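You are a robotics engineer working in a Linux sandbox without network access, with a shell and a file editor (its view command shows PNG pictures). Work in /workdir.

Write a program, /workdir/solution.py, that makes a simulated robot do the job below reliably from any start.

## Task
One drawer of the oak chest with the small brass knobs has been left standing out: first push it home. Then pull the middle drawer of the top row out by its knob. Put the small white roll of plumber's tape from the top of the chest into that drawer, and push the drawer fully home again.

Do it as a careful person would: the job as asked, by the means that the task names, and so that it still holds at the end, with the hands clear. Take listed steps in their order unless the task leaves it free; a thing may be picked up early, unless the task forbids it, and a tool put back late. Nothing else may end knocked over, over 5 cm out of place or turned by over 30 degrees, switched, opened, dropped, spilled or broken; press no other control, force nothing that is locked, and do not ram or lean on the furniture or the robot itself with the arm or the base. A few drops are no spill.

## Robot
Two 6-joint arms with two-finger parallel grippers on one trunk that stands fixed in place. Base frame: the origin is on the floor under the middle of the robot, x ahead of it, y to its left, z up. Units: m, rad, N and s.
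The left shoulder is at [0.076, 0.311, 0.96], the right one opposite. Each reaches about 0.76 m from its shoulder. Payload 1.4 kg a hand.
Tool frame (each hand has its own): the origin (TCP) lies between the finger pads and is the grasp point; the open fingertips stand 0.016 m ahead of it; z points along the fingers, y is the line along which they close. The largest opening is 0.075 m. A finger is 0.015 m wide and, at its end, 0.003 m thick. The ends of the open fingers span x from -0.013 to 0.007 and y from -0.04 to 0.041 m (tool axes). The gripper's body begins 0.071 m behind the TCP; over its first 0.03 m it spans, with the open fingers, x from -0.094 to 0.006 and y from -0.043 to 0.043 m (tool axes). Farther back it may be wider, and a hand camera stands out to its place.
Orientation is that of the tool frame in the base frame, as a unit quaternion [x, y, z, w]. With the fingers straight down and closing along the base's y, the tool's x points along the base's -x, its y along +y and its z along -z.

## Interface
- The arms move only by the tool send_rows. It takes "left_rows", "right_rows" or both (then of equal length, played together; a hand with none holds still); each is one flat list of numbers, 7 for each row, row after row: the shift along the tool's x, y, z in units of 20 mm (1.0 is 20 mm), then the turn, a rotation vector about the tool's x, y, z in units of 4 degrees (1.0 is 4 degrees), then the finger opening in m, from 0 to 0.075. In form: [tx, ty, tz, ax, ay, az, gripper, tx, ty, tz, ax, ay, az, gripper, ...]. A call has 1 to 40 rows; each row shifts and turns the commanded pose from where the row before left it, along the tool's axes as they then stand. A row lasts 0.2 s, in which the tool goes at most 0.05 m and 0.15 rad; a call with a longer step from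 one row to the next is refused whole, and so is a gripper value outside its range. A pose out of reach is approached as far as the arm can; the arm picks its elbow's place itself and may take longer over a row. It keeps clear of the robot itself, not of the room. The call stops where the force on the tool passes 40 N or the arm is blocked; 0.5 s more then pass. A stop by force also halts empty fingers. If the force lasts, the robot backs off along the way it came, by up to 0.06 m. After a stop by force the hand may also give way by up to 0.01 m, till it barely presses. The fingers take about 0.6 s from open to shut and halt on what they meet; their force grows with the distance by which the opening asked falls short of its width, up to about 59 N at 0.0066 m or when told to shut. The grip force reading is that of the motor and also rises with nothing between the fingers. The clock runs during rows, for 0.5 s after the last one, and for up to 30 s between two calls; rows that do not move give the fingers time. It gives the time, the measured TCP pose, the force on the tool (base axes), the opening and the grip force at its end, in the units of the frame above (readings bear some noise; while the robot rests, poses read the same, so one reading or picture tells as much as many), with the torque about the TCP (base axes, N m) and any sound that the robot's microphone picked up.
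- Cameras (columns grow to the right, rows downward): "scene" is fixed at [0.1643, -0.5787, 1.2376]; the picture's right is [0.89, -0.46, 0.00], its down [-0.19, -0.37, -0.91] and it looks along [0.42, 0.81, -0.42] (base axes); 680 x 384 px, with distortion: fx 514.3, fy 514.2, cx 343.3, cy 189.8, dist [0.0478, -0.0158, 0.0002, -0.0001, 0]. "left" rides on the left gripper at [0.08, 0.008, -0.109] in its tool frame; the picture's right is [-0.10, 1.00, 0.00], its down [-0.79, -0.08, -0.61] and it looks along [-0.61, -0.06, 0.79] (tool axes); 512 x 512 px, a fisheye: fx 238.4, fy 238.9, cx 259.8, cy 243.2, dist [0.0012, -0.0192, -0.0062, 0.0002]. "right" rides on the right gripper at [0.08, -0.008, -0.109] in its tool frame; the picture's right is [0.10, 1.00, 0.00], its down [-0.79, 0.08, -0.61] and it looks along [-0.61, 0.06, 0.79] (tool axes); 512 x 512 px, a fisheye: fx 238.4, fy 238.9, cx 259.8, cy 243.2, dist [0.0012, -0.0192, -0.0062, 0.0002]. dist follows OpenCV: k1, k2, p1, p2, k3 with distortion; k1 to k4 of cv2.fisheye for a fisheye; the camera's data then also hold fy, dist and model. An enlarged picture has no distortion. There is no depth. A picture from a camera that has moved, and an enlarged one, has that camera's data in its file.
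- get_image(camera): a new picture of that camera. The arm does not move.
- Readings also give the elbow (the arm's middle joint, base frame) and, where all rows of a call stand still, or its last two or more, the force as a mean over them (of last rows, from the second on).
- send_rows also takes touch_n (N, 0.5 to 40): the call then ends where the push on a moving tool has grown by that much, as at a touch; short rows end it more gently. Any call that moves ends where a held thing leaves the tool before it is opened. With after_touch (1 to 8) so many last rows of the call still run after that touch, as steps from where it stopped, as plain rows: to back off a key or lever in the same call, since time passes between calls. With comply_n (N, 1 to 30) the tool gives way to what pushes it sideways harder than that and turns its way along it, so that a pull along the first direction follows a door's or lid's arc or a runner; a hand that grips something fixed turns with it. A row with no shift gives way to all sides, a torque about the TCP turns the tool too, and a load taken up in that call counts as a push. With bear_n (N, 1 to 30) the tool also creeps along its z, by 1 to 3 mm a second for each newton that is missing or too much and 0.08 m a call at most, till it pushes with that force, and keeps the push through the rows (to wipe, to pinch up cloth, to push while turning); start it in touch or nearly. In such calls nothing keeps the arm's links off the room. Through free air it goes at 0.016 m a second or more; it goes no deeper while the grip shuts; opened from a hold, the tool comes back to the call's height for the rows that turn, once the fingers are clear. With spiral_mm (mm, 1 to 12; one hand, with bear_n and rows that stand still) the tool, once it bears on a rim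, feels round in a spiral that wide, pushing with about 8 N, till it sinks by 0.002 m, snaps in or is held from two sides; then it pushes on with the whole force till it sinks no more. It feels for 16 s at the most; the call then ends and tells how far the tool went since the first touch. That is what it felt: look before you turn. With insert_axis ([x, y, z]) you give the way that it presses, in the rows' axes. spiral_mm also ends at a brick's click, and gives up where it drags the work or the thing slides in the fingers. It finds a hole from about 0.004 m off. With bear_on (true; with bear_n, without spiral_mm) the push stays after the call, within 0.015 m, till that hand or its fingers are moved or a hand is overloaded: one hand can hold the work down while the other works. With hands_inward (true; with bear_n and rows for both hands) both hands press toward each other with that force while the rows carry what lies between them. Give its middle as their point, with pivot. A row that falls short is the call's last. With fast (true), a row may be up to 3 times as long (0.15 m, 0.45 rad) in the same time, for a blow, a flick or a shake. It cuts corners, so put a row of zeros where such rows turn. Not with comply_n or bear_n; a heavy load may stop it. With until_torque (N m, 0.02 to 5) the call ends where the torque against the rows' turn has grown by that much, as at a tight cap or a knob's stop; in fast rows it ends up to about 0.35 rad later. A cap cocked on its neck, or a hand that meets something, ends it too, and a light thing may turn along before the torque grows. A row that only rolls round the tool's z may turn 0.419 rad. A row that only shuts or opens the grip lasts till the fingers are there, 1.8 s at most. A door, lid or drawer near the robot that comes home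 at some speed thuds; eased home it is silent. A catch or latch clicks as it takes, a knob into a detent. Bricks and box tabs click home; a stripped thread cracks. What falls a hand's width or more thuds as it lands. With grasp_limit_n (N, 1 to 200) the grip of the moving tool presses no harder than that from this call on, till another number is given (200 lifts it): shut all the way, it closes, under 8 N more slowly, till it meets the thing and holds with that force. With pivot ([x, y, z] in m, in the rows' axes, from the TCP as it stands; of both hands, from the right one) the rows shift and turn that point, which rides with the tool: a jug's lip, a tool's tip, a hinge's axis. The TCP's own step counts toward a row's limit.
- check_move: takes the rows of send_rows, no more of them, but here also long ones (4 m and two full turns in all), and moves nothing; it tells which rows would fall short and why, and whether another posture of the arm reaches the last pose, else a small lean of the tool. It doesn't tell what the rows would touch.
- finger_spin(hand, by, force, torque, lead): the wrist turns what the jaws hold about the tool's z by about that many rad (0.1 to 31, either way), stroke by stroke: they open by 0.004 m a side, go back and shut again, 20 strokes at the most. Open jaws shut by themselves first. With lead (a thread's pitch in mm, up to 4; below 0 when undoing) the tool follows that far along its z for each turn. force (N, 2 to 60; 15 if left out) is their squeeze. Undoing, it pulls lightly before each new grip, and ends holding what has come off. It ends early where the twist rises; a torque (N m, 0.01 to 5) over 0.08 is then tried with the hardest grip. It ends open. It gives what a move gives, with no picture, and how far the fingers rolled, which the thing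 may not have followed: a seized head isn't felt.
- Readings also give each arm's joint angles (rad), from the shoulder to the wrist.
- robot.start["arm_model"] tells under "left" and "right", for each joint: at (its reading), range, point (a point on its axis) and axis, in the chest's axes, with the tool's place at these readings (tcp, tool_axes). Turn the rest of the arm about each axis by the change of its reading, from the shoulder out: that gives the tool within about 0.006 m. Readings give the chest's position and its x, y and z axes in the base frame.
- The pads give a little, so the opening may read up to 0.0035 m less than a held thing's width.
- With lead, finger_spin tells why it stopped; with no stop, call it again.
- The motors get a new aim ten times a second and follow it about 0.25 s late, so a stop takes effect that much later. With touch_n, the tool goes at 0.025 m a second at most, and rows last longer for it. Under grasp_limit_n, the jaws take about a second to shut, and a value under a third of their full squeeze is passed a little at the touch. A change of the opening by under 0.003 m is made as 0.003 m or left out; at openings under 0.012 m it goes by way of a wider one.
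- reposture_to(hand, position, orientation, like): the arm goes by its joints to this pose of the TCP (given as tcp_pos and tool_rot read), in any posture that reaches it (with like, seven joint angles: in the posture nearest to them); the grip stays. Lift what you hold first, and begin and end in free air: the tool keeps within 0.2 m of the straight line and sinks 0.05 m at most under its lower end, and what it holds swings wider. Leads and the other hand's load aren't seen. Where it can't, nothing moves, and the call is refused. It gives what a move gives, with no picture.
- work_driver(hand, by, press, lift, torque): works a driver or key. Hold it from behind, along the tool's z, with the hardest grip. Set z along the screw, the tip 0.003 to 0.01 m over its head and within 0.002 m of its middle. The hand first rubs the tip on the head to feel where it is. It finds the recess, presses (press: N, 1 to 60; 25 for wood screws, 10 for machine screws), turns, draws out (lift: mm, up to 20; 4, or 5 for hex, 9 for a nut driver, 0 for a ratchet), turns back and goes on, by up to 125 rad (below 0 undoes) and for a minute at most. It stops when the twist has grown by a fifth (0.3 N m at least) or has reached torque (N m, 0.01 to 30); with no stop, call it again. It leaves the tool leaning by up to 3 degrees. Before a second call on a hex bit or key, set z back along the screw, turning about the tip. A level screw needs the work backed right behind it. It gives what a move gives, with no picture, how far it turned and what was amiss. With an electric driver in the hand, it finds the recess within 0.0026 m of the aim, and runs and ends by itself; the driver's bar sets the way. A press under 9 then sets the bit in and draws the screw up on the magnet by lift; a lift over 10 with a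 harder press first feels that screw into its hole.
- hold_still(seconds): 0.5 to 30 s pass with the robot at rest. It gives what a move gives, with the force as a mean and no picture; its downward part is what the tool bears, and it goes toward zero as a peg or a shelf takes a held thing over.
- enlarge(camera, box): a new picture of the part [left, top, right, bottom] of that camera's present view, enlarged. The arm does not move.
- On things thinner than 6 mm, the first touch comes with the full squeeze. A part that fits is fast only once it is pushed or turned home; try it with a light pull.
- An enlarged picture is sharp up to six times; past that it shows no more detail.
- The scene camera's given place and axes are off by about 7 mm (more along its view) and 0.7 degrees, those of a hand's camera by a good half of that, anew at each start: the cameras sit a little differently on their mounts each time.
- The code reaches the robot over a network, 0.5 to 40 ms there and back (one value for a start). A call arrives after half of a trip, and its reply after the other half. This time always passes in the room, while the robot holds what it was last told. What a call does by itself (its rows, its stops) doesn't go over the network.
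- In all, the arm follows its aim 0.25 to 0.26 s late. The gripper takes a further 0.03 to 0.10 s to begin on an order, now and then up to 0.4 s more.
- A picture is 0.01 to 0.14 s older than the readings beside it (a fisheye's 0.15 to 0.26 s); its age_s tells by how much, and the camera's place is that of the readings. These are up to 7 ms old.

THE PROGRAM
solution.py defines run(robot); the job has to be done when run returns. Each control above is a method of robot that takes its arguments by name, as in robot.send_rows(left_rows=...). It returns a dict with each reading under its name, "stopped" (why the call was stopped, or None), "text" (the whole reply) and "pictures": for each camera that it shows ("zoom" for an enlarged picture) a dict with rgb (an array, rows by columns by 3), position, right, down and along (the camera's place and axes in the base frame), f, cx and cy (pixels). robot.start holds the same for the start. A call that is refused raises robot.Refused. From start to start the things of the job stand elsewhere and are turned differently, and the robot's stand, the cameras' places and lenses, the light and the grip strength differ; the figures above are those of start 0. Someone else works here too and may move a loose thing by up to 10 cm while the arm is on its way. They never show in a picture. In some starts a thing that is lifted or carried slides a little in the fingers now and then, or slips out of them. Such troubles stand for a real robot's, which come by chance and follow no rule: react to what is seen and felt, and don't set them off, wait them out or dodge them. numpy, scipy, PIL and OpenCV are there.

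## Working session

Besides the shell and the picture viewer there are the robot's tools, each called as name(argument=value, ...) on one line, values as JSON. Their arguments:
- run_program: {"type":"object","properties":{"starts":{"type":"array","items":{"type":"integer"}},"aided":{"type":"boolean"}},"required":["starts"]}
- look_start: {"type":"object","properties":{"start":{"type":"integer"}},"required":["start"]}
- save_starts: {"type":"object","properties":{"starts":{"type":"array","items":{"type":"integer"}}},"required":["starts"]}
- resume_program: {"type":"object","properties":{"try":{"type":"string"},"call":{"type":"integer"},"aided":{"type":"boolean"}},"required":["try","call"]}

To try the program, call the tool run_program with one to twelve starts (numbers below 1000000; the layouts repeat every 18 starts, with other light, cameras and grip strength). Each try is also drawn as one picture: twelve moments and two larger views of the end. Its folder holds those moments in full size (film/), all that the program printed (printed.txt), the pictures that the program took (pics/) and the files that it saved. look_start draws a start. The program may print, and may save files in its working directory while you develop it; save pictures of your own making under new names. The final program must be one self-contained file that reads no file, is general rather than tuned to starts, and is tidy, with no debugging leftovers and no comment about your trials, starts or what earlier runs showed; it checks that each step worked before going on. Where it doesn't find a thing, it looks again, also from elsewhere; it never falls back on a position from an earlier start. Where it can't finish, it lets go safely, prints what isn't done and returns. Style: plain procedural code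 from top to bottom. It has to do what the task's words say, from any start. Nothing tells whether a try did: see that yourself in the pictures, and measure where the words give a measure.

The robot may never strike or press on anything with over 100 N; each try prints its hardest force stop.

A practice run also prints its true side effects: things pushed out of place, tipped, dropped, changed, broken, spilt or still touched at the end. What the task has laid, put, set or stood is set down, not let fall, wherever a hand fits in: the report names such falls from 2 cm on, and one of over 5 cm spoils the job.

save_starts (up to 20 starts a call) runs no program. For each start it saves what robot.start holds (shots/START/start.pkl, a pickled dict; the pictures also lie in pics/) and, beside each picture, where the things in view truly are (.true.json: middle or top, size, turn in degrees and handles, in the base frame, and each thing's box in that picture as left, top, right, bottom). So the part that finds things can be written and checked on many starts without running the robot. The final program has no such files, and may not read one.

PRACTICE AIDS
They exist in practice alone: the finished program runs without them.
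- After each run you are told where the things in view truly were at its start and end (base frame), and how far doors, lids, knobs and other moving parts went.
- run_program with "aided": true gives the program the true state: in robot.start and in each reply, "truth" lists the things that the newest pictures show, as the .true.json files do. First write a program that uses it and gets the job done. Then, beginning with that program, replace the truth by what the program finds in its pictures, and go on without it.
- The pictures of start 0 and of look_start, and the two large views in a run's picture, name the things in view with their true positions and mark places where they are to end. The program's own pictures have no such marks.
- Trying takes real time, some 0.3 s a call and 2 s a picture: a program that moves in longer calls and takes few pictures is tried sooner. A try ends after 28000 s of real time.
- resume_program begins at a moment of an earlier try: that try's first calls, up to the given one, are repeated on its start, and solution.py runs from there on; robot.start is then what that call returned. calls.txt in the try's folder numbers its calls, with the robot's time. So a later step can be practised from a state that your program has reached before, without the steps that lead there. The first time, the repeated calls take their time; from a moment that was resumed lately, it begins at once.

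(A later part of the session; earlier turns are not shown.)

```bash
cd /workdir; ls -R runs/003_start14 | head -60; cut -c1-900 runs/003_start14/printed.txt | head -70; cat runs/003_start14/calls.txt | cut -c1-200; python3 -c "
import pickle,json,numpy as np,cv2
for s in range(18,36):
    d=pickle.load(open(f'shots/{s}/start.pkl','rb'))
    t={}
    for c in ['scene','right','left']:
        j=json.load(open(f'shots/{s}/pics/000_{c}.true.json'))
        for o in j['things']: t[o['name']]=o
    print(s,d['left_tcp_pos'],d['right_tcp_pos'],d['pictures']['scene']['position'],t['couplings drawer']['handles'],t['elbows drawer']['now'],t['thread tape']['centre'],d['pictures']['left']['f'])
"
```

```text
runs/003_start14:
calls.txt
film
film.png
out.pkl
pics
printed.txt
solution.py

runs/003_start14/film:
00_0s.png
01_0s.png
02_0s.png
03_1s.png
04_1s.png
05_1s.png
06_1s.png
07_1s.png
08_1s.png
09_2s.png
10_2s.png
11_2s.png

runs/003_start14/pics:
000_left.json
000_left.png
000_right.json
000_right.png
000_scene.json
000_scene.png
003_scene.json
003_scene.png
004_zoom.json
004_zoom.png
005_zoom.json
005_zoom.png
006_zoom.json
006_zoom.png
007_zoom.json
007_zoom.png
008_zoom.json
008_zoom.png
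009_zoom.json
009_zoom.png
011_right.json
011_right.png
012_left.json
012_left.png
dict_keys(['stopped', 'text', 'time_s', 'left_tcp_pos', 'left_tool_rot', 'left_contact_force', 'left_wrist_torque', 'left_gripper_width', 'left_gripper_force', 'left_joint angles', 'left_elbow', 'left hand out of reach, approached as far as the arm can', 'right_tcp_pos', 'right_tool_rot', 'right_contact_force', 'right_wrist_torque', 'right_gripper_width', 'right_gripper_force', 'right_joint angles', 'right_elbow', "left joints allow a turn about the tool's z of", 'chest position', 'chest axes', 'truth', 'pictures'])
time_s: 0.8
left_tcp_pos: [0.2796, 0.183, 1.0328]
left_tool_rot: [0.002, 1.0, 0.002, 0.002]
left_contact_force: [-2.4, 0.3, -2.7]
left_wrist_torque: [-0.05, -0.02, -0.01]
left_gripper_width: 0.0751
left_gripper_force: 0.0
left_joint angles: [0.422, 0.079, 0.0, 1.531, 1.529, 1.576, 0.419]
left_elbow: [0.0971, 0.283, 1.2231]
left hand out of reach, approached as far as the arm can: row 1 (row 1: joint 4 at its end (1 is at the shoulder); short by 0.005 m and 0.0 rad)
right_tcp_pos: [0.3934, -0.2997, 0.8841]
right_tool_rot: [-0.005, 1.0, -0.004, -0.007]
right_contact_force: [0.4, -0.3, 0.5]
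right_wrist_torque: [0.01, -0.02, 0.0]
right_gripper_width: 0.0751
right_gripper_force: 0.0
right_joint angles: [0.005, 0.468, 0.0, 1.632, 1.056, 1.578, -0.005]
right_elbow: [0.199, -0.299, 1.1959]
left joints allow a turn about the tool's z of: [2.618, -1.571]
chest position: [0.0, 0.0001, 0.9599]
chest axes: [[1.0, 0.0, 0.0], [0.0, 1.0, 0.0], [0.0, 0.0, 1.0]]
dict_keys([])
{'stopped': None, 'text': 'every row is in reach', 'every row is in reach': '', 'truth': [{'name': 'elbows drawer', 'centre': [0.589, 0.167, 0.765], 'handles': [[0.461, 0.167, 0.768]], 'moves': 'slides', 'axis': [-1.0, 0.0, 0.0], 'now': 0.12, 'shut_open': [0.0, 0.2]}, {'name': 'couplings drawer', 'centre': [0.709, -0.05, 0.765], 'handles': [[0.581, -0.05, 0.768]], 'moves': 'slides', 'axis': [-1.0, 0.0, 0.0], 'now': 0.0, 'shut_open': [0.0, 0.2]}, {'name': 'thread tape', 'centre': [0.656, 0.073, 0.866], 'size': [0.052, 0.052, 0.013], 'yaw': 30.0, 'tilt': 0, 'foot_top_z': [0.86, 0.873]}, {'name': 'pipe caps drawer', 'centre': [0.709, -0.267, 0.765], 'handles': [[0.581, -0.267, 0.768]], 'moves': 'slides', 'axis': [-1.0, 0.0, 0.0], 'now': 0.0, 'shut_open': [0.0, 0.2]}, {'name': 'brackets drawer', 'centre': [0.709, -0.267, 0.655], 'handles': [[0.581, -0.267, 0.658]], 'moves': 'slides', 'axis':
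dict_keys(['stopped', 'text', 'taken', 'truth', 'pictures']) taken
2.11 times; it has an f, cx and cy of its own {'position': array([0.3905, 0.739 , 1.0862]), 'right': array([-0.9987, -0.0507,  0.    ]), 'down': array([-0.0147,  0.2901, -0.9569]), 'along': array([ 0.0485, -0.9556, -0.2905]), 'f': 1082.7, 'cx': 535.0, 'cy': -21.4, 'age_s': 0.028, 'rgb': (385, 680, 3)}
6.45 times; it has an f, cx and cy of its own {'position': array([0.3905, 0.739 , 1.0862]), 'right': array([-0.9987, -0.0507,  0.    ]), 'down': array([-0.0147,  0.2901, -0.9569]), 'along': array([ 0.0485, -0.9556, -0.2905]), 'f': 3315.8, 'cx': 554.3, 'cy': -452.0, 'age_s': 0.048, 'rgb': (385, 680, 3)}
6.44 times; it has an f, cx and cy of its own {'position': array([0.3905, 0.739 , 1.0862]), 'right': array([-0.9987, -0.0507,  0.    ]), 'down': array([-0.0147,  0.2901, -0.9569]), 'along': array([ 0.0485, -0.9556, -0.2905]), 'f': 3311.3, 'cx': 1354.1, 'cy': 191.1, 'age_s': 0.025, 'rgb': (385, 680, 3)}
1.93 times; it has an f, cx and cy of its own {'position': array([0.3905, 0.739 , 1.0862]), 'right': array([-0.9987, -0.0507,  0.    ]), 'down': array([-0.0147,  0.2901, -0.9569]), 'along': array([ 0.0485, -0.9556, -0.2905]), 'f': 991.2, 'cx': 662.7, 'cy': 172.8, 'age_s': 0.035, 'rgb': (385, 680, 3)}
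2.22 times; it has an f, cx and cy of its own {'position': array([ 0.3135, -0.3069,  0.9939]), 'right': array([-0.1081,  0.9941, -0.0041]), 'down': array([0.7947, 0.0889, 0.6003]), 'along': array([ 0.5972,  0.0617, -0.7997]), 'f': 529.9, 'cx': 267.0, 'cy': 235.9, 'age_s': 0.212, 'rgb': (512, 512, 3)}
0.50 times; it has an f, cx and cy of its own {'position': array([ 0.3135, -0.3069,  0.9939]), 'right': array([-0.1081,  0.9941, -0.0041]), 'down': array([0.7947, 0.0889, 0.6003]), 'along': array([ 0.5972,  0.0617, -0.7997]), 'f': 119.4, 'cx': 255.8, 'cy': 255.8, 'age_s': 0.222, 'rgb': (512, 512, 3)}
time_s: 1.9
left_tcp_pos: [0.28, 0.183, 1.0331]
left_tool_rot: [0.002, 1.0, 0.002, 0.003]
left_contact_force: [-2.5, 0.3, -2.3]
left_mean force: [-2.7, 1.12, -2.33]
left_wrist_torque: [0.02, -0.04, 0.05]
left_gripper_width: 0.0
left_gripper_force: 42.5
left_joint angles: [0.421, 0.079, 0.0, 1.531, 1.529, 1.576, 0.419]
left_elbow: [0.0971, 0.283, 1.2231]
right_tcp_pos: [0.3934, -0.2997, 0.8841]
right_tool_rot: [-0.005, 1.0, -0.004, -0.007]
right_contact_force: [-0.2, 0.7, 0.2]
right_mean force: [-0.1, -0.07, 0.26]
right_wrist_torque: [-0.03, 0.01, 0.0]
right_gripper_width: 0.0
right_gripper_force: 41.9
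right_joint angles: [0.005, 0.468, 0.0, 1.632, 1.056, 1.578, -0.005]
right_elbow: [0.199, -0.299, 1.1959]
left joints allow a turn about the tool's z of: [2.618, -1.571]
right joints allow a turn about the tool's z of: [2.094, -2.094]
chest position: [0.0, 0.0001, 0.9599]
chest axes: [[1.0, 0.0, 0.0], [0.0, 1.0, 0.0], [0.0, 0.0, 1.0]]
[{'name': 'elbows drawer', 'centre': [0.589, 0.167, 0.765], 'handles': [[0.461, 0.167, 0.768]], 'moves': 'slides', 'axis': [-1.0, 0.0, 0.0], 'now': 0.12, 'shut_open': [0.0, 0.2]}, {'name': 'couplings drawer', 'centre': [0.709, -0.05, 0.765], 'handles': [[0.581, -0.05, 0.768]], 'moves': 'slides', 'axis': [-1.0, 0.0, 0.0], 'now': 0.0, 'shut_open': [0.0, 0.2]}, {'name': 'thread tape', 'centre': [0.656, 0.073, 0.866], 'size': [0.052, 0.052, 0.013], 'yaw': 30.0, 'tilt': 0, 'foot_top_z': [0.86, 0.873]}, {'name': 'pipe caps drawer', 'centre': [0.709, -0.267, 0.765], 'handles': [[0.581, -0.267, 0.768]], 'moves': 'slides', 'axis': [-1.0, 0.0, 0.0], 'now': 0.0, 'shut_open': [0.0, 0.2]}, {'name': 'brackets drawer', 'centre': [0.709, -0.267, 0.655], 'handles': [[0.581, -0.267, 0.658]], 'moves': 'slides', 'axis': [-1.0, 0.0, 0.0], 'now': 0.0, 'shut_open': [0.0, 0.2]}, {'name': 'copper elbow', 'centre
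1 0.8 s send_rows
2 0.8 s check_move
3 0.8 s get_image
4 0.8 s enlarge
5 0.8 s enlarge
6 0.8 s enlarge
7 0.8 s enlarge
8 0.8 s enlarge
9 0.8 s enlarge
10 1.9 s send_rows
11 2.0 s get_image
12 2.0 s get_image
18 [0.2543, 0.4697, 1.0272] [0.2559, -0.0912, 1.0292] [ 0.6033 -0.6994  1.2094] [[0.631, -0.05, 0.768]] 0.12 [0.692, -0.04, 0.866] 238.4
19 [0.2503, 0.1091, 1.0294] [0.2978, -0.1514, 1.0291] [ 0.0786 -0.756   1.2073] [[0.431, -0.1, 0.768]] 0.12 [0.558, 0.065, 0.866] 238.4
20 [0.2553, 0.4733, 1.0284] [0.3002, -0.1453, 1.0284] [ 0.0833 -0.5887  1.1699] [[0.581, -0.05, 0.768]] 0.12 [0.722, -0.031, 0.866] 238.4
21 [0.3179, 0.2351, 1.0295] [0.3973, -0.3002, 0.8854] [0.6792 0.7777 1.1657] [[0.517, 0.12, 0.768]] 0.12 [0.608, -0.075, 0.866] 238.4
22 [0.2622, 0.467, 1.0276] [0.3975, -0.3028, 0.8845] [ 0.6525 -0.7666  1.2539] [[0.581, -0.05, 0.768]] 0.12 [0.721, -0.12, 0.866] 238.4
23 [0.2424, 0.4807, 1.028] [0.3977, -0.3028, 0.8846] [ 0.1397 -0.6882  1.2498] [[0.531, -0.05, 0.768]] 0.12 [0.621, 0.107, 0.866] 238.4
24 [0.2588, 0.4707, 1.0277] [0.396, -0.3031, 0.8841] [0.4022 0.9213 1.2125] [[0.531, -0.05, 0.768]] 0.12 [0.766, -0.087, 0.866] 238.4
25 [0.2851, 0.3686, 1.0287] [0.3984, -0.3015, 0.884] [-0.2629  0.8005  1.2229] [[0.481, 0.411, 0.768]] 0.12 [0.68, 0.504, 0.866] 238.4
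26 [0.2567, 0.4662, 1.027] [0.253, -0.1053, 1.029] [ 0.1301 -0.5919  1.225 ] [[0.581, -0.05, 0.768]] 0.12 [0.708, -0.08, 0.866] 238.4
27 [0.2451, 0.4835, 1.0287] [0.3961, -0.299, 0.8841] [ 0.5057 -0.8155  1.0394] [[0.531, -0.05, 0.768]] 0.12 [0.594, 0.101, 0.866] 238.4
28 [0.3002, 0.1414, 1.028] [0.2987, -0.156, 1.0324] [-0.0129  0.6477  1.201 ] [[0.481, -0.05, 0.768]] 0.12 [0.671, -0.128, 0.866] 238.4
29 [0.2871, 0.1712, 1.0291] [0.3972, -0.2997, 0.8844] [0.5509 0.7339 1.1624] [[0.631, -0.05, 0.768]] 0.12 [0.745, 0.029, 0.866] 238.4
30 [0.2722, 0.1902, 1.0289] [0.3989, -0.3, 0.8844] [ 0.0554 -0.6985  1.0974] [[0.581, 0.0, 0.768]] 0.12 [0.715, 0.131, 0.866] 238.4
31 [0.2633, 0.4654, 1.0289] [0.2546, -0.0985, 1.0295] [ 0.0771 -0.5667  1.2191] [[0.581, -0.05, 0.768]] 0.12 [0.753, -0.128, 0.866] 238.4
32 [0.2463, 0.4773, 1.027] [0.3936, -0.2999, 0.8842] [0.5413 0.2367 1.8174] [[0.581, -0.05, 0.768]] 0.12 [0.656, 0.073, 0.866] 238.4
33 [0.2316, 0.4939, 1.0284] [0.3978, -0.301, 0.8843] [0.5808 0.2737 1.8228] [[0.581, 0.0, 0.768]] 0.12 [0.64, 0.1, 0.866] 238.4
34 [0.2315, 0.4957, 1.0285] [0.2606, -0.0831, 1.0279] [ 0.118  -0.5576  1.1772] [[0.581, 0.0, 0.768]] 0.12 [0.707, 0.132, 0.866] 238.4
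35 [0.2445, 0.4831, 1.0264] [0.3955, -0.2999, 0.884] [-0.1254  0.6856  1.248 ] [[0.531, -0.05, 0.768]] 0.12 [0.611, 0.104, 0.866] 238.4
```

```bash
cd /workdir; python3 -c "
import cv2,numpy as np
p='runs/003_start14/pics/'
a=[cv2.imread(p+f'00{i}_zoom.png') for i in (4,5,6,7)]
cv2.imwrite('dev/a.png',np.vstack([np.hstack(a[:2]),np.hstack(a[2:])]))
b=[cv2.imread(p+n)[::-1,::-1] for n in ('008_zoom.png','011_right.png','012_left.png')]
cv2.imwrite('dev/b.png',np.hstack(b))
"
```

```text
(no output)
```

View /workdir/dev/a.png

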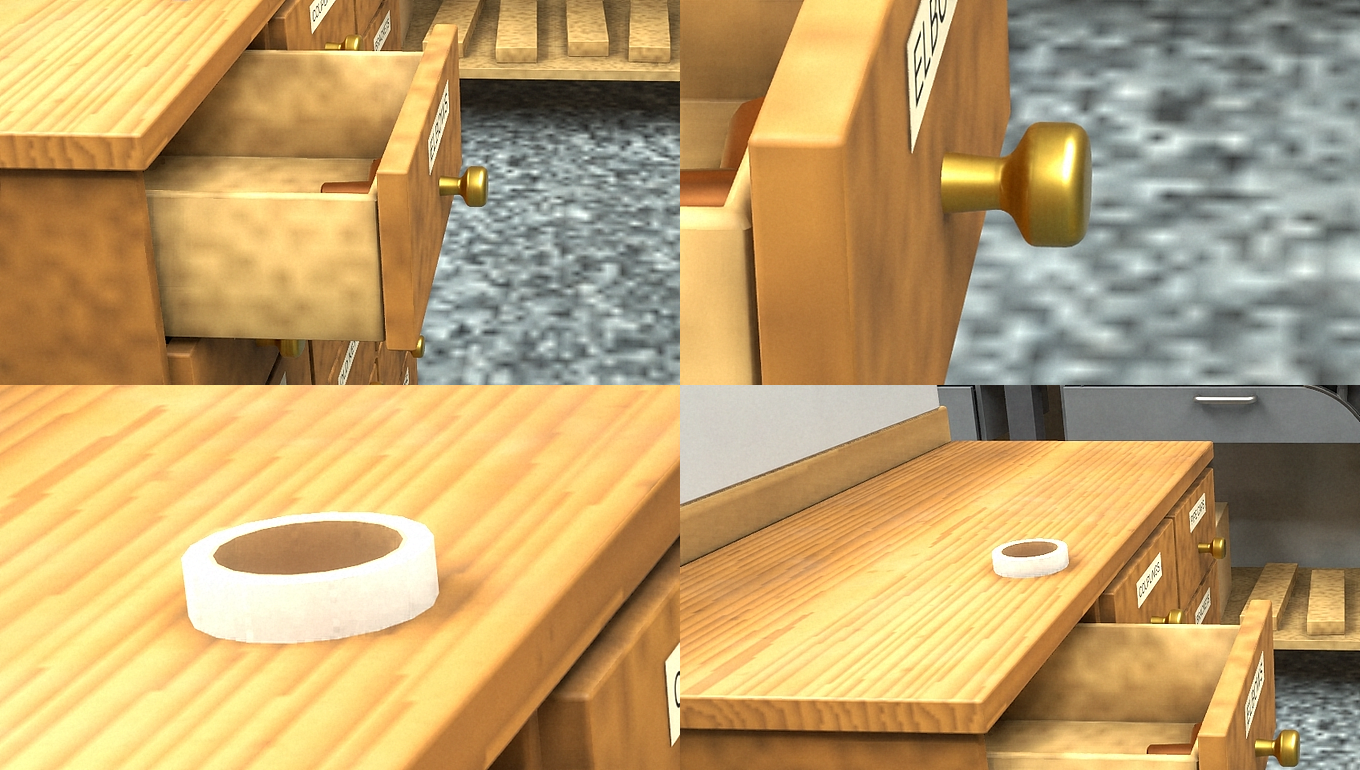

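View /workdir/dev/b.png

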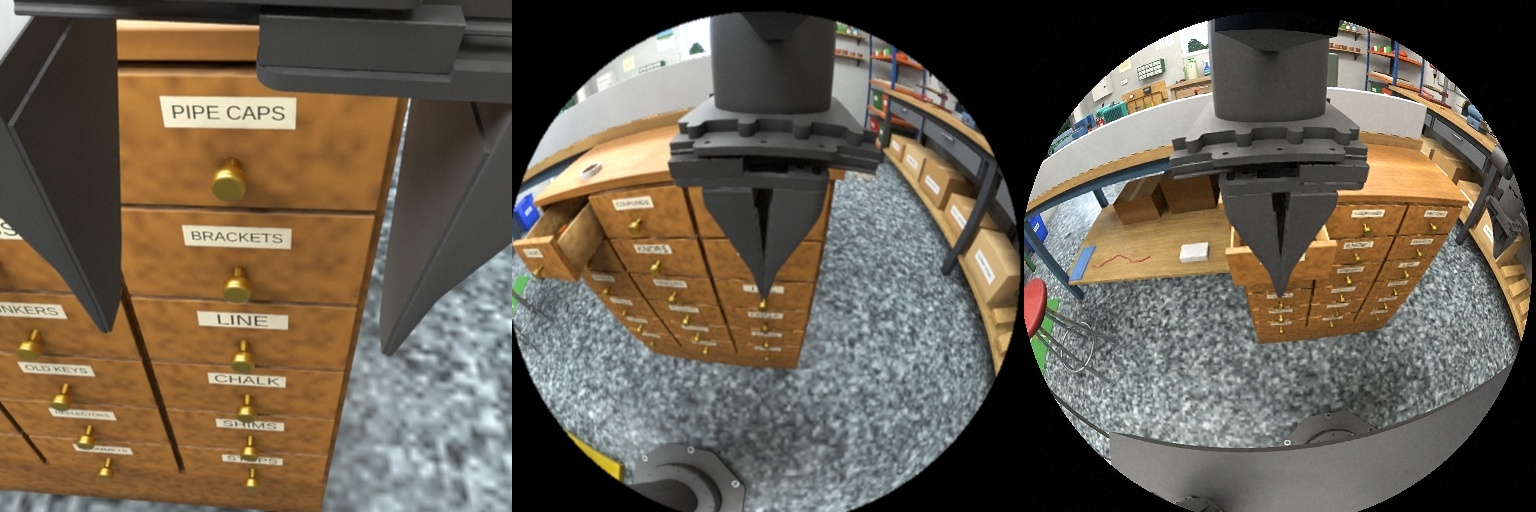

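```bash
cd /workdir; cat > dev/lib0.py <<'EOF'
import numpy as np, cv2, pickle, json
from scipy.spatial.transform import Rotation as Rot
def axes(p): return np.column_stack([p['right'],p['down'],p['along']])
def proj_cam(p,X):
    X=np.atleast_2d(X); fy=p.get('fy',p['f']); m=p.get('model')
    if m=='fisheye':
        r=np.hypot(X[:,0],X[:,1])+1e-12; th=np.arctan2(r,X[:,2]); k=p['dist']; t2=th*th
        s=th*(1+t2*(k[0]+t2*(k[1]+t2*(k[2]+t2*k[3]))))/r
        x,y=X[:,0]*s,X[:,1]*s
    else:
        x,y=X[:,0]/X[:,2],X[:,1]/X[:,2]
        if m=='radial':
            k=p['dist']; r2=x*x+y*y; s=1+r2*(k[0]+r2*(k[1]+r2*k[4]))
            x,y=x*s+2*k[2]*x*y+k[3]*(r2+2*x*x),y*s+k[2]*(r2+2*y*y)+2*k[3]*x*y
    return np.column_stack([p['cx']+p['f']*x,p['cy']+fy*y])
def proj(p,X): return proj_cam(p,(np.atleast_2d(X)-p['position'])@axes(p))
def rays_cam(p,uv):
    uv=np.atleast_2d(uv).astype(float); x=(uv[:,0]-p['cx'])/p['f']; y=(uv[:,1]-p['cy'])/p.get('fy',p['f']); m=p.get('model')
    if m=='fisheye':
        rd=np.hypot(x,y)+1e-12; th=rd.copy(); k=p['dist']
        for _ in range(12):
            t2=th*th; th=rd/(1+t2*(k[0]+t2*(k[1]+t2*(k[2]+t2*k[3]))))
        return np.column_stack([x/rd*np.sin(th),y/rd*np.sin(th),np.cos(th)])
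    if m=='radial':
        K=np.array([[p['f'],0,p['cx']],[0,p['fy'],p['cy']],[0,0,1]])
        u=cv2.undistortPoints(uv[:,None],K,np.array(p['dist']))[:,0]; x,y=u.T
    d=np.column_stack([x,y,np.ones_like(x)]); return d/np.linalg.norm(d,axis=1)[:,None]
def rays(p,uv): return rays_cam(p,uv)@axes(p).T
def hit(p,uv,ax,val):
    d=rays(p,uv); return p['position']+d*((val-p['position'][ax])/d[:,ax])[:,None]
def load(s):
    d=pickle.load(open(f'/workdir/shots/{s}/start.pkl','rb')); t={}
    for c in ['scene','right','left']:
        for o in json.load(open(f'/workdir/shots/{s}/pics/000_{c}.true.json'))['things']: t[o['name']]=o
    return d,t
def loadpic(path):
    p=json.load(open(path[:-4]+'.json'))
    for k in ('position','right','down','along','dist'):
        if k in p: p[k]=np.array(p[k],float)
    p['rgb']=cv2.imread(path)[:,:,::-1].copy(); return p
EOF
cd dev; python3 -c "
from lib0 import *
np.set_printoptions(precision=4,suppress=True)
P='../runs/003_start14/pics/'
p=loadpic(P+'005_zoom.png')
print('knob', hit(p,[[260,183],[411,185],[350,185],[380,123],[380,247]],1,0.167))
print('front corner', hit(p,[[70,145],[160,148]],1,0.167+0.105))
p=loadpic(P+'004_zoom.png')
print('front side', hit(p,[[378,174],[408,175],[387,349],[417,350],[148,194],[378,198],[165,337]],1,0.167+0.105))
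print('top corner', hit(p,[[140,136],[0,134],[240,0]],2,0.86))
print('top corner', hit(p,[[140,136],[144,169]],1,0.29))
p=loadpic(P+'007_zoom.png')
print('top', hit(p,[[303,315],[532,57],[270,56],[0,176]],2,0.86))
p=loadpic(P+'006_zoom.png')
print('tape', hit(p,[[182,170],[433,148],[213,168],[402,150],[308,159]],2,0.873))
d,t=load(15); p=d['pictures']['scene']
print('top15', hit(p,[[349,55],[553,286],[658,212]],2,0.86))
print('plate', hit(p,[[160,122],[322,383],[61,190]],2,0.895))
d,t=load(32); cv2.imwrite('a.png',np.vstack([cv2.resize(load(s)[0]['pictures']['scene']['rgb'][:,:,::-1],None,fx=1.7,fy=1.7,interpolation=cv2.INTER_CUBIC) for s in (32,30)]))
"
```

```text
knob [[0.4763 0.167  0.7836]
 [0.4471 0.167  0.784 ]
 [0.4589 0.167  0.7836]
 [0.4529 0.167  0.797 ]
 [0.4533 0.167  0.7705]]
front corner [[0.4904 0.272  0.845 ]
 [0.4762 0.272  0.8448]]
front side [[0.4899 0.272  0.8448]
 [0.4753 0.272  0.8446]
 [0.4895 0.272  0.7465]
 [0.4741 0.272  0.7465]
 [0.6042 0.272  0.8309]
 [0.4904 0.272  0.8319]
 [0.6039 0.272  0.7495]]
top corner [[0.6068 0.2678 0.86  ]
 [0.6759 0.269  0.86  ]
 [0.6247 0.0547 0.86  ]]
top corner [[0.5966 0.29   0.8707]
 [0.5965 0.29   0.8538]]
top [[ 0.6067  0.2654  0.86  ]
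 [ 0.6207 -0.505   0.86  ]
 [ 0.958  -0.4951  0.86  ]
 [ 0.9423  0.0296  0.86  ]]
tape [[0.6919 0.0347 0.873 ]
 [0.6409 0.0142 0.873 ]
 [0.6855 0.0328 0.873 ]
 [0.6475 0.0162 0.873 ]
 [0.6666 0.0246 0.873 ]]
top15 [[ 0.6001  0.3298  0.86  ]
 [ 0.6303 -0.3361  0.86  ]
 [ 0.9097 -0.3455  0.86  ]]
plate [[ 0.1571  0.4028  0.895 ]
 [ 0.1592 -0.2187  0.895 ]
 [-0.0748  0.3788  0.895 ]]
```

View /workdir/dev/a.png

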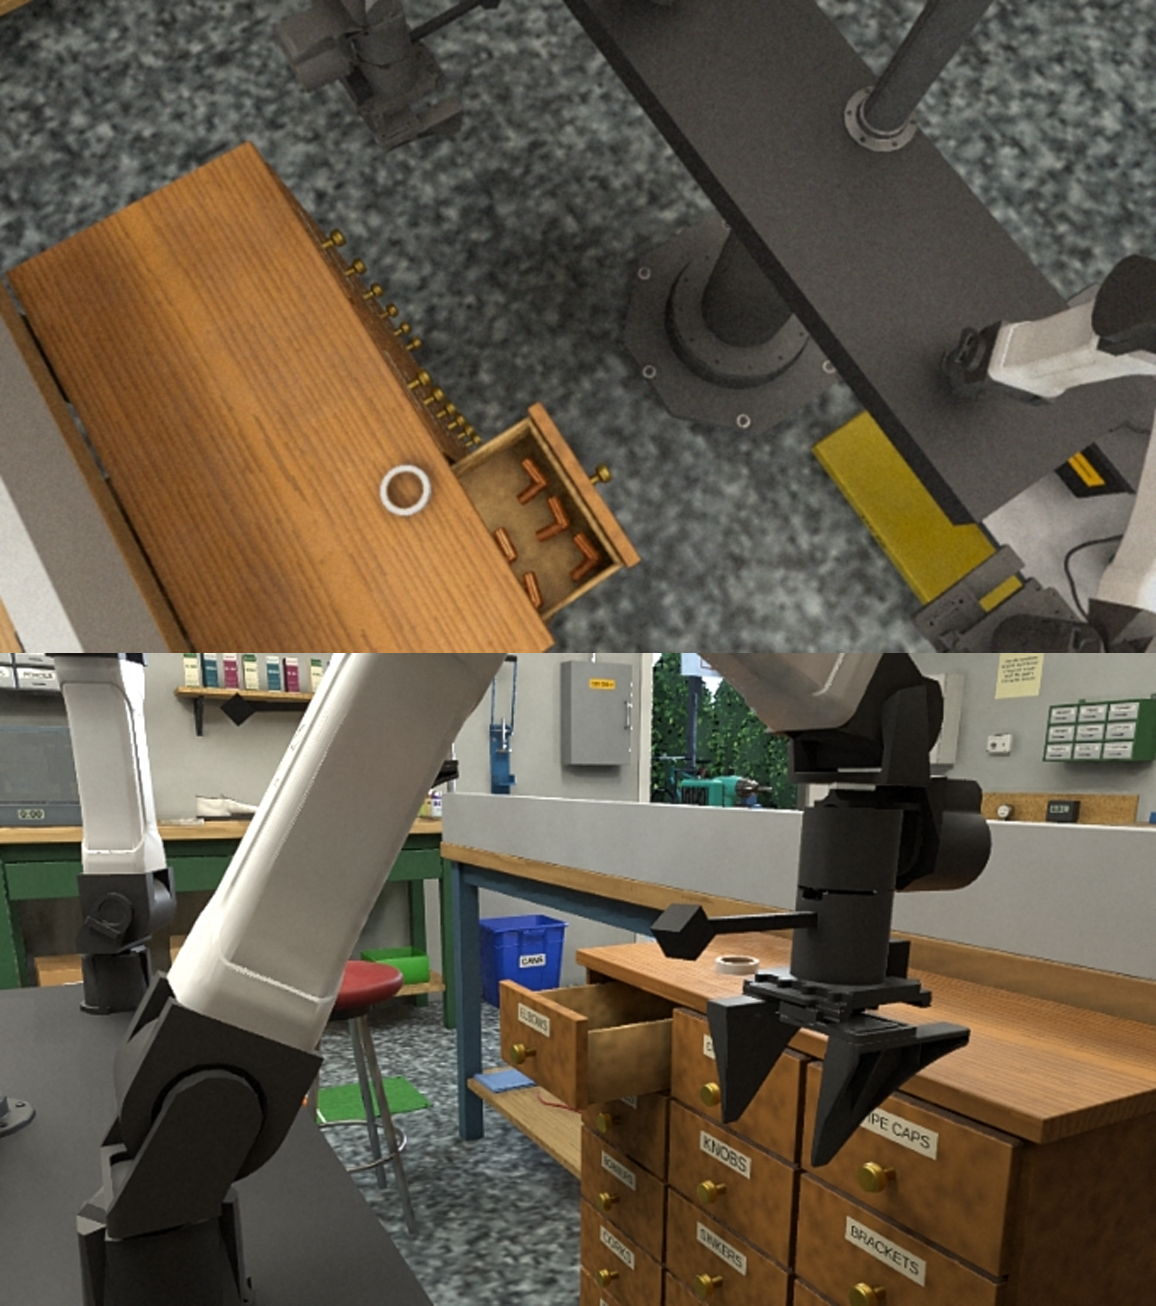

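```bash
cd /workdir/dev; cat > det1.py <<'EOF'
from lib0 import *
def wood_mask(rgb):
    f=cv2.GaussianBlur(rgb.astype(np.float32),(0,0),0.7)
    r,g,b=f[...,0],f[...,1],f[...,2]
    return (r-b>0.38*r+3)&(r>g*0.98)&(g>b)
def white_blobs(rgb):
    wood=wood_mask(rgb)
    b=cv2.GaussianBlur(rgb[...,2].astype(np.float32),(0,0),0.7)
    w=wood.astype(np.float32)
    base=cv2.GaussianBlur(b*w,(0,0),8)/(cv2.GaussianBlur(w,(0,0),8)+1e-4)
    m=((b>1.5*base+12)&(cv2.GaussianBlur(w,(0,0),8)>0.02)).astype(np.uint8)
    m=cv2.morphologyEx(m,cv2.MORPH_CLOSE,np.ones((3,3),np.uint8))
    n,lab,st,cen=cv2.connectedComponentsWithStats(m)
    out=[]
    for i in range(1,n):
        x,y,ww,hh,a=st[i]
        if a<12 or a>9000: continue
        sl=(slice(max(y-4,0),y+hh+4),slice(max(x-4,0),x+ww+4))
        blob=(lab[sl]==i).astype(np.uint8)
        hull=np.zeros_like(blob); cv2.fillConvexPoly(hull,cv2.convexHull(cv2.findNonZero(blob)),1)
        ring=cv2.dilate(hull,np.ones((7,7),np.uint8))>cv2.dilate(hull,np.ones((3,3),np.uint8))
        if ring.sum() and wood[sl][ring].mean()>0.8:
            yy,xx=np.nonzero(hull)
            out.append((xx.mean()+sl[1].start,yy.mean()+sl[0].start,hull.sum()))
    return np.array(out).reshape(-1,3),wood,m
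if __name__=='__main__':
    import sys
    ims=[]
    for s in map(int,sys.argv[1:]):
        d,t=load(s)
        for c in ('left','right'):
            rgb=d['pictures'][c]['rgb']; B,wood,m=white_blobs(rgb)
            im=rgb[:,:,::-1].copy(); im[~wood]//=2; im[m>0]=(255,200,200)
            for x,y,a in B: cv2.circle(im,(int(x),int(y)),3,(0,0,255),-1)
            ims.append(im[::-1,::-1][110:430])
    cv2.imwrite('a.png',np.vstack([np.hstack(ims[i:i+4]) for i in range(0,len(ims),4)]))
EOF
python3 det1.py 1 3 6 7 12 14
```

```text
(no output)
```

View /workdir/dev/a.png

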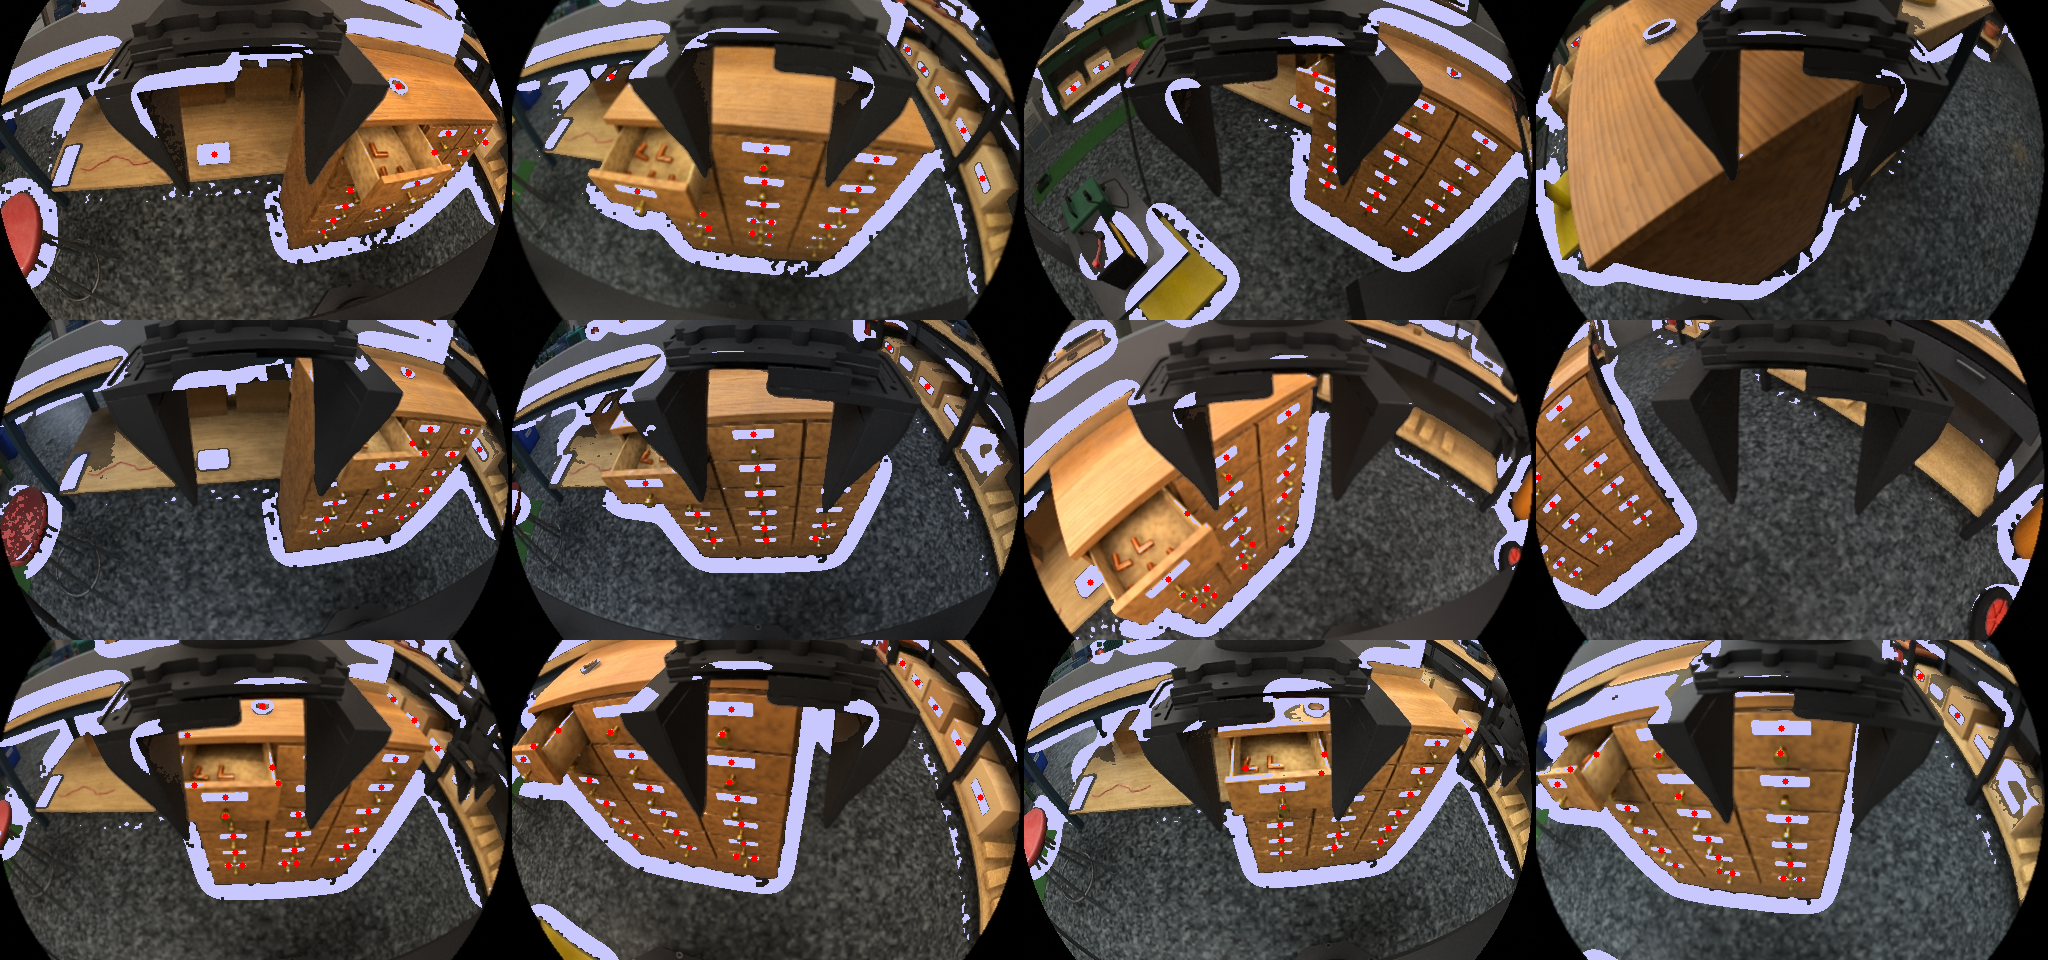

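```bash
cd /workdir; cat > dev/kin0.py <<'EOF'
import numpy as np, pickle
from scipy.spatial.transform import Rotation as Rot
JOINTS=[0,1,3,4,5,6]
def rotm(v):
    import cv2
    return cv2.Rodrigues(np.asarray(v,float))[0]
def rotv(m): return Rot.from_matrix(m).as_rotvec()
def pose(R,p):
    T=np.eye(4);T[:3,:3]=R;T[:3,3]=p;return T
def arm_model(start,hand):
    m=start['arm_model'][hand]; o=np.array(start['chest position']); A=np.array(start['chest axes']).T
    ax=np.array(m['axis'])[JOINTS]@A.T
    return dict(at=np.array(m['at'])[JOINTS],range=np.array(m['range'])[JOINTS],point=np.array(m['point'])[JOINTS]@A.T+o,axis=ax/np.linalg.norm(ax,axis=1)[:,None],
      tool=pose(A@Rot.from_matrix(np.array(m['tool_axes']).T).as_matrix(),A@np.array(m['tcp'])+o))
def fk(m,q):
    R=np.eye(3);t=np.zeros(3);P=[];A=[]
    for p,a,d in zip(m['point'],m['axis'],q-m['at']):
        P.append(R@p+t);A.append(R@a)
        r=rotm(a*d); t=t+R@(p-r@p); R=R@r
    return pose(R,t)@m['tool'],np.array(P),np.array(A)
def ik(m,T,q=None):
    if q is None:
        d=T[:3,3]-m['point'][0]; s=m['axis'][0,2]
        q=np.array([s*np.arctan2(d[1],d[0]),0.6,1.4,0.5,1.57,0.])
    for _ in range(60):
        F,P,A=fk(m,q)
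        e=np.r_[T[:3,3]-F[:3,3],0.3*rotv(T[:3,:3]@F[:3,:3].T)]
        if np.linalg.norm(e)<2e-4: break
        J=np.vstack([np.cross(A,F[:3,3]-P).T,0.3*A.T])
        dq=np.linalg.solve(J.T@J+1e-4*np.eye(6),J.T@e)
        q=np.clip(q+dq*min(1,0.4/np.abs(dq).max()),m['range'][:,0],m['range'][:,1])
    return q,np.linalg.norm(e)
DOWN=np.diag([-1.,1,-1])
def att(head,tilt,roll=0):
    h,t,r=np.radians([head,tilt,roll])
    return rotm([0,0,h])@rotm([0,-t,0])@DOWN@rotm([0,0,r])
def tool(r,h): return pose(Rot.from_quat(r[h+'_tool_rot']).as_matrix(),r[h+'_tcp_pos'])
def rows(A,B,grip,step=0.03,turn=0.1):
    dp=B[:3,3]-A[:3,3]; dr=rotv(A[:3,:3].T@B[:3,:3])
    n=int(max(1,np.ceil(max(np.linalg.norm(dp)/step,np.linalg.norm(dr)/turn))))
    out=[]
    for i in range(n):
        R=A[:3,:3]@rotm(dr*i/n)
        out+=[*(R.T@dp/n/0.02),*(np.degrees(dr)/n/4),grip]
    return [float(x) for x in out]
EOF
cat dev/kin0.py > solution.py; cat >> solution.py <<'EOF'
np.set_printoptions(precision=4,suppress=True,linewidth=200)
def run(robot):
    r=robot.start; tr={o['name']:o for o in r['truth']}
    k=np.array(tr['couplings drawer']['handles'][0]); h='right'; m=arm_model(r,h)
    log=[]
    cmd=tool(r,h)
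    def go(T,g=0.075,pic=True,**kw):
        nonlocal cmd,r
        r=robot.send_rows(right_rows=rows(cmd,T,g),**kw); cmd=T; M=tool(r,h)
        q=np.array(r[h+'_joint angles'])[JOINTS]
        print('t',r['time_s'],'goal',T[:3,3],'err',M[:3,3]-T[:3,3],np.degrees(rotv(M[:3,:3]@T[:3,:3].T)).round(1),'dq',q-ik(m,T,q)[0],'fk',fk(m,q)[0][:3,3]-M[:3,3],'F',r[h+'_contact_force'],r['stopped'],[x for x in r['text'].split('\n') if 'reach' in x])
        if pic:
            r2=robot.hold_still(seconds=0.5); print('    drift',tool(r2,h)[:3,3]-M[:3,3]); r=r2
            log.append((r,robot.get_image(camera=h)['pictures'][h],robot.enlarge(camera=h,box=[116,90,396,370])['pictures']['zoom']))
    go(cmd,pic=False);go(cmd,pic=False)
    go(pose(att(0,20),k+[-0.2,-0.1,0.1]))
    go(pose(att(0,40),k+[-0.15,0,0.05]))
    go(cmd,pic=False);go(cmd,pic=False)
    go(pose(att(0,55),k+[-0.1,0,0.0]))
    go(pose(att(0,55),k+[-0.05,0,0.0]))
    for i in range(6): go(pose(att(0,55),k+[-0.05,0,0.003*(i+1)]),pic=False)
    for i in range(6): go(pose(att(0,55),k+[-0.05,0,0.018-0.003*(i+1)]),pic=False)
    for i in range(4): go(pose(att(0,55),k+[-0.05,0.003*(i+1),0]),pic=False)
    for i in range(4): go(pose(att(0,55),k+[-0.05,0.012-0.003*(i+1),0]),pic=False)
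    go(pose(att(30,55),k+[-0.06,-0.05,0.0]))
    go(pose(att(30,55),k+[-0.06,-0.15,0.0]))
    go(pose(att(0,45),k+[-0.08,-0.2,0.0]))
    go(pose(att(0,45),k+[-0.08,-0.2,0.17]))
    go(pose(att(25,45),k+[0.0,-0.0,0.17]))
    go(pose(att(25,45),k+[0.05,-0.0,0.15]))
    go(pose(att(25,15),k+[-0.1,-0.0,0.15]))
    go(pose(att(25,15),k+[-0.12,-0.0,0.0]))
    pickle.dump(log,open('log.pkl','wb'))
EOF
```

```text
(no output)
```

run_program(starts=[2], aided=true)

```text
start 2: the program ran to its end; ended at 47 s after 72 calls; force stops 0; side effects: none; picture: runs/004_start2/film.png
truly, at the start (base frame, m): elbows drawer middle [0.589, 0.167, 0.765], slid to 0.12 (shut 0.0, open 0.2); couplings drawer middle [0.709, -0.05, 0.765], slid to 0.0 (shut 0.0, open 0.2); thread tape middle [0.722, -0.031, 0.866], turned 135.0 degrees; pipe caps drawer middle [0.709, -0.267, 0.765], slid to 0.0 (shut 0.0, open 0.2); brackets drawer middle [0.709, -0.267, 0.655], slid to 0.0 (shut 0.0, open 0.2)
truly, at the end (base frame, m): elbows drawer middle [0.589, 0.167, 0.765], slid to 0.12 (shut 0.0, open 0.2); couplings drawer middle [0.709, -0.05, 0.765], slid to 0.0 (shut 0.0, open 0.2); thread tape middle [0.722, -0.031, 0.866], turned 135.0 degrees; copper elbow middle [0.543, 0.122, 0.744], turned -84.0 degrees; knobs drawer middle [0.709, -0.05, 0.655], slid to 0.0 (shut 0.0, open 0.2); copper elbow middle [0.617, 0.172, 0.744], turned -95.0 degrees; pipe caps drawer middle [0.709, -0.267, 0.765], slid to 0.0 (shut 0.0, open 0.2); sinkers drawer middle [0.709, -0.05, 0.545], slid to 0.0 (shut 0.0, open 0.2); brackets drawer middle [0.709, -0.267, 0.655], slid to 0.0 (shut 0.0, open 0.2); hinges drawer middle [0.709, 0.167, 0.655], slid to 0.0 (shut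 0.0, open 0.2); line drawer middle [0.709, -0.267, 0.545], slid to 0.0 (shut 0.0, open 0.2); bobbers drawer middle [0.709, 0.167, 0.545], slid to 0.0 (shut 0.0, open 0.2); old keys drawer middle [0.709, -0.05, 0.435], slid to 0.0 (shut 0.0, open 0.2)
truly, parts that move: elbows drawer slides from 0 (shut) to 200 (open) mm: 120 at the start, 120 to 120 on the way, 120 at the end; couplings drawer slides from 0 (shut) to 200 (open) mm: 0 at the start, 0 to 0 on the way, 0 at the end; pipe caps drawer slides from 0 (shut) to 200 (open) mm: 0 at the start, 0 to 0 on the way, 0 at the end; brackets drawer slides from 0 (shut) to 200 (open) mm: 0 at the start, 0 to 0 on the way, 0 at the end; knobs drawer slides from 0 (shut) to 200 (open) mm: 0 at the start, 0 to 0 on the way, 0 at the end; sinkers drawer slides from 0 (shut) to 200 (open) mm: 0 at the start, 0 to 0 on the way, 0 at the end; hinges drawer slides from 0 (shut) to 200 (open) mm: 0 at the start, 0 to 0 on the way, 0 at the end; line drawer slides from 0 (shut) to 200 (open) mm: 0 at the start, 0 to 0 on the way, 0 at the end
.3 -0.5  0.3] dq [-0.0005 -0.0083  0.0039 -0.0071 -0.0036 -0.0053] fk [-0.0004  0.0004 -0.0004] F [-1.1, -0.6, 2.0] None []
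t 24.9 goal [ 0.531 -0.044  0.768] err [0.0006 0.0004 0.0023] [ 0.  -0.2  0. ] dq [-0.     -0.004   0.001  -0.0015  0.0006 -0.0033] fk [-0.     -0.0003 -0.0003] F [2.4, 2.2, -0.4] None []
t 25.6 goal [ 0.531 -0.047  0.768] err [-0.0007  0.0018  0.0005] [ 0. -0.  0.] dq [ 0.0055  0.0003 -0.      0.0011  0.0048  0.0008] fk [-0.0007 -0.0001 -0.0006] F [2.2, 2.3, -0.2] None []
t 26.3 goal [ 0.531 -0.05   0.768] err [-0.0008  0.0011 -0.001 ] [-0.3 -0.  -0. ] dq [ 0.0041  0.0045 -0.0028  0.0037  0.0061  0.001 ] fk [-0.0003 -0.0003 -0.0007] F [2.8, 3.5, -1.4] None []
t 28.1 goal [ 0.521 -0.1    0.768] err [-0.0001 -0.0012 -0.0062] [-0.2  0.6 -0.2] dq [-0.002   0.0167 -0.0086  0.0042  0.0011  0.0024] fk [-0.0001 -0.      0.    ] F [4.3, 2.1, -4.0] None []
    drift [-0.0005  0.0001 -0.0004]
t 30.5 goal [ 0.521 -0.2    0.768] err [ 0.     -0.0002 -0.0054] [-0.1  0.7 -0.2] dq [ 0.0007  0.0153 -0.0083  0.0038  0.0037  0.0023] fk [-0.0003  0.      0.0002] F [3.2, 0.7, -2.8] None []
    drift [ 0.0001 -0.0003 -0.0001]
t 33.2 goal [ 0.501 -0.25   0.768] err [-0.0055 -0.0018 -0.0068] [-0.2  1.2  0.4] dq [-0.004   0.0112  0.0072  0.0026 -0.0075 -0.0085] fk [-0.0001  0.0002 -0.0002] F [0.3, -0.2, -4.4] None []
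    drift [-0.0002  0.0002 -0.0003]
t 35.9 goal [ 0.501 -0.25   0.938] err [-0.0027 -0.0014 -0.0093] [-0.   1.   0.1] dq [-0.004   0.0116  0.0144 -0.009  -0.0026 -0.0014] fk [ 0.0002 -0.0003  0.0003] F [1.9, 0.5, -3.7] None []
    drift [-0.0003  0.0004 -0.0002]
t 39.1 goal [ 0.581 -0.05   0.938] err [ 0.0009 -0.0023  0.0031] [ 0.4 -0.5 -0.5] dq [-0.0042 -0.0127  0.0128 -0.0121  0.0031  0.0068] fk [ 0.     -0.0002  0.0007] F [-9.0, -4.6, -1.6] None []
    drift [-0.0001  0.0003  0.0001]
t 41.0 goal [ 0.631 -0.05   0.918] err [0.0006 0.002  0.0046] [ 0.5 -0.7 -0.2] dq [ 0.0032 -0.0091  0.0052 -0.0104  0.0037  0.0074] fk [-0.      0.0001  0.0003] F [-14.2, -5.3, -2.2] None []
    drift [0.0001 0.     0.0002]
t 43.7 goal [ 0.481 -0.05   0.918] err [ 0.0002 -0.0013 -0.01  ] [-0.4  1.   0.1] dq [-0.0038  0.0227 -0.0032 -0.0005 -0.0044 -0.0053] fk [ 0.0002 -0.0001  0.0002] F [4.6, 1.6, -0.5] None []
    drift [ 0.0001  0.     -0.0001]
t 46.5 goal [ 0.461 -0.05   0.768] err [0.0013 0.0014 0.0061] [ 0.3 -0.1  0.1] dq [-0.0005 -0.0095 -0.0097  0.0116 -0.0051 -0.0022] fk [0.0004 0.0003 0.0004] F [1.2, 0.0, 3.1] None []
    drift [ 0.     -0.0001  0.0001]
```

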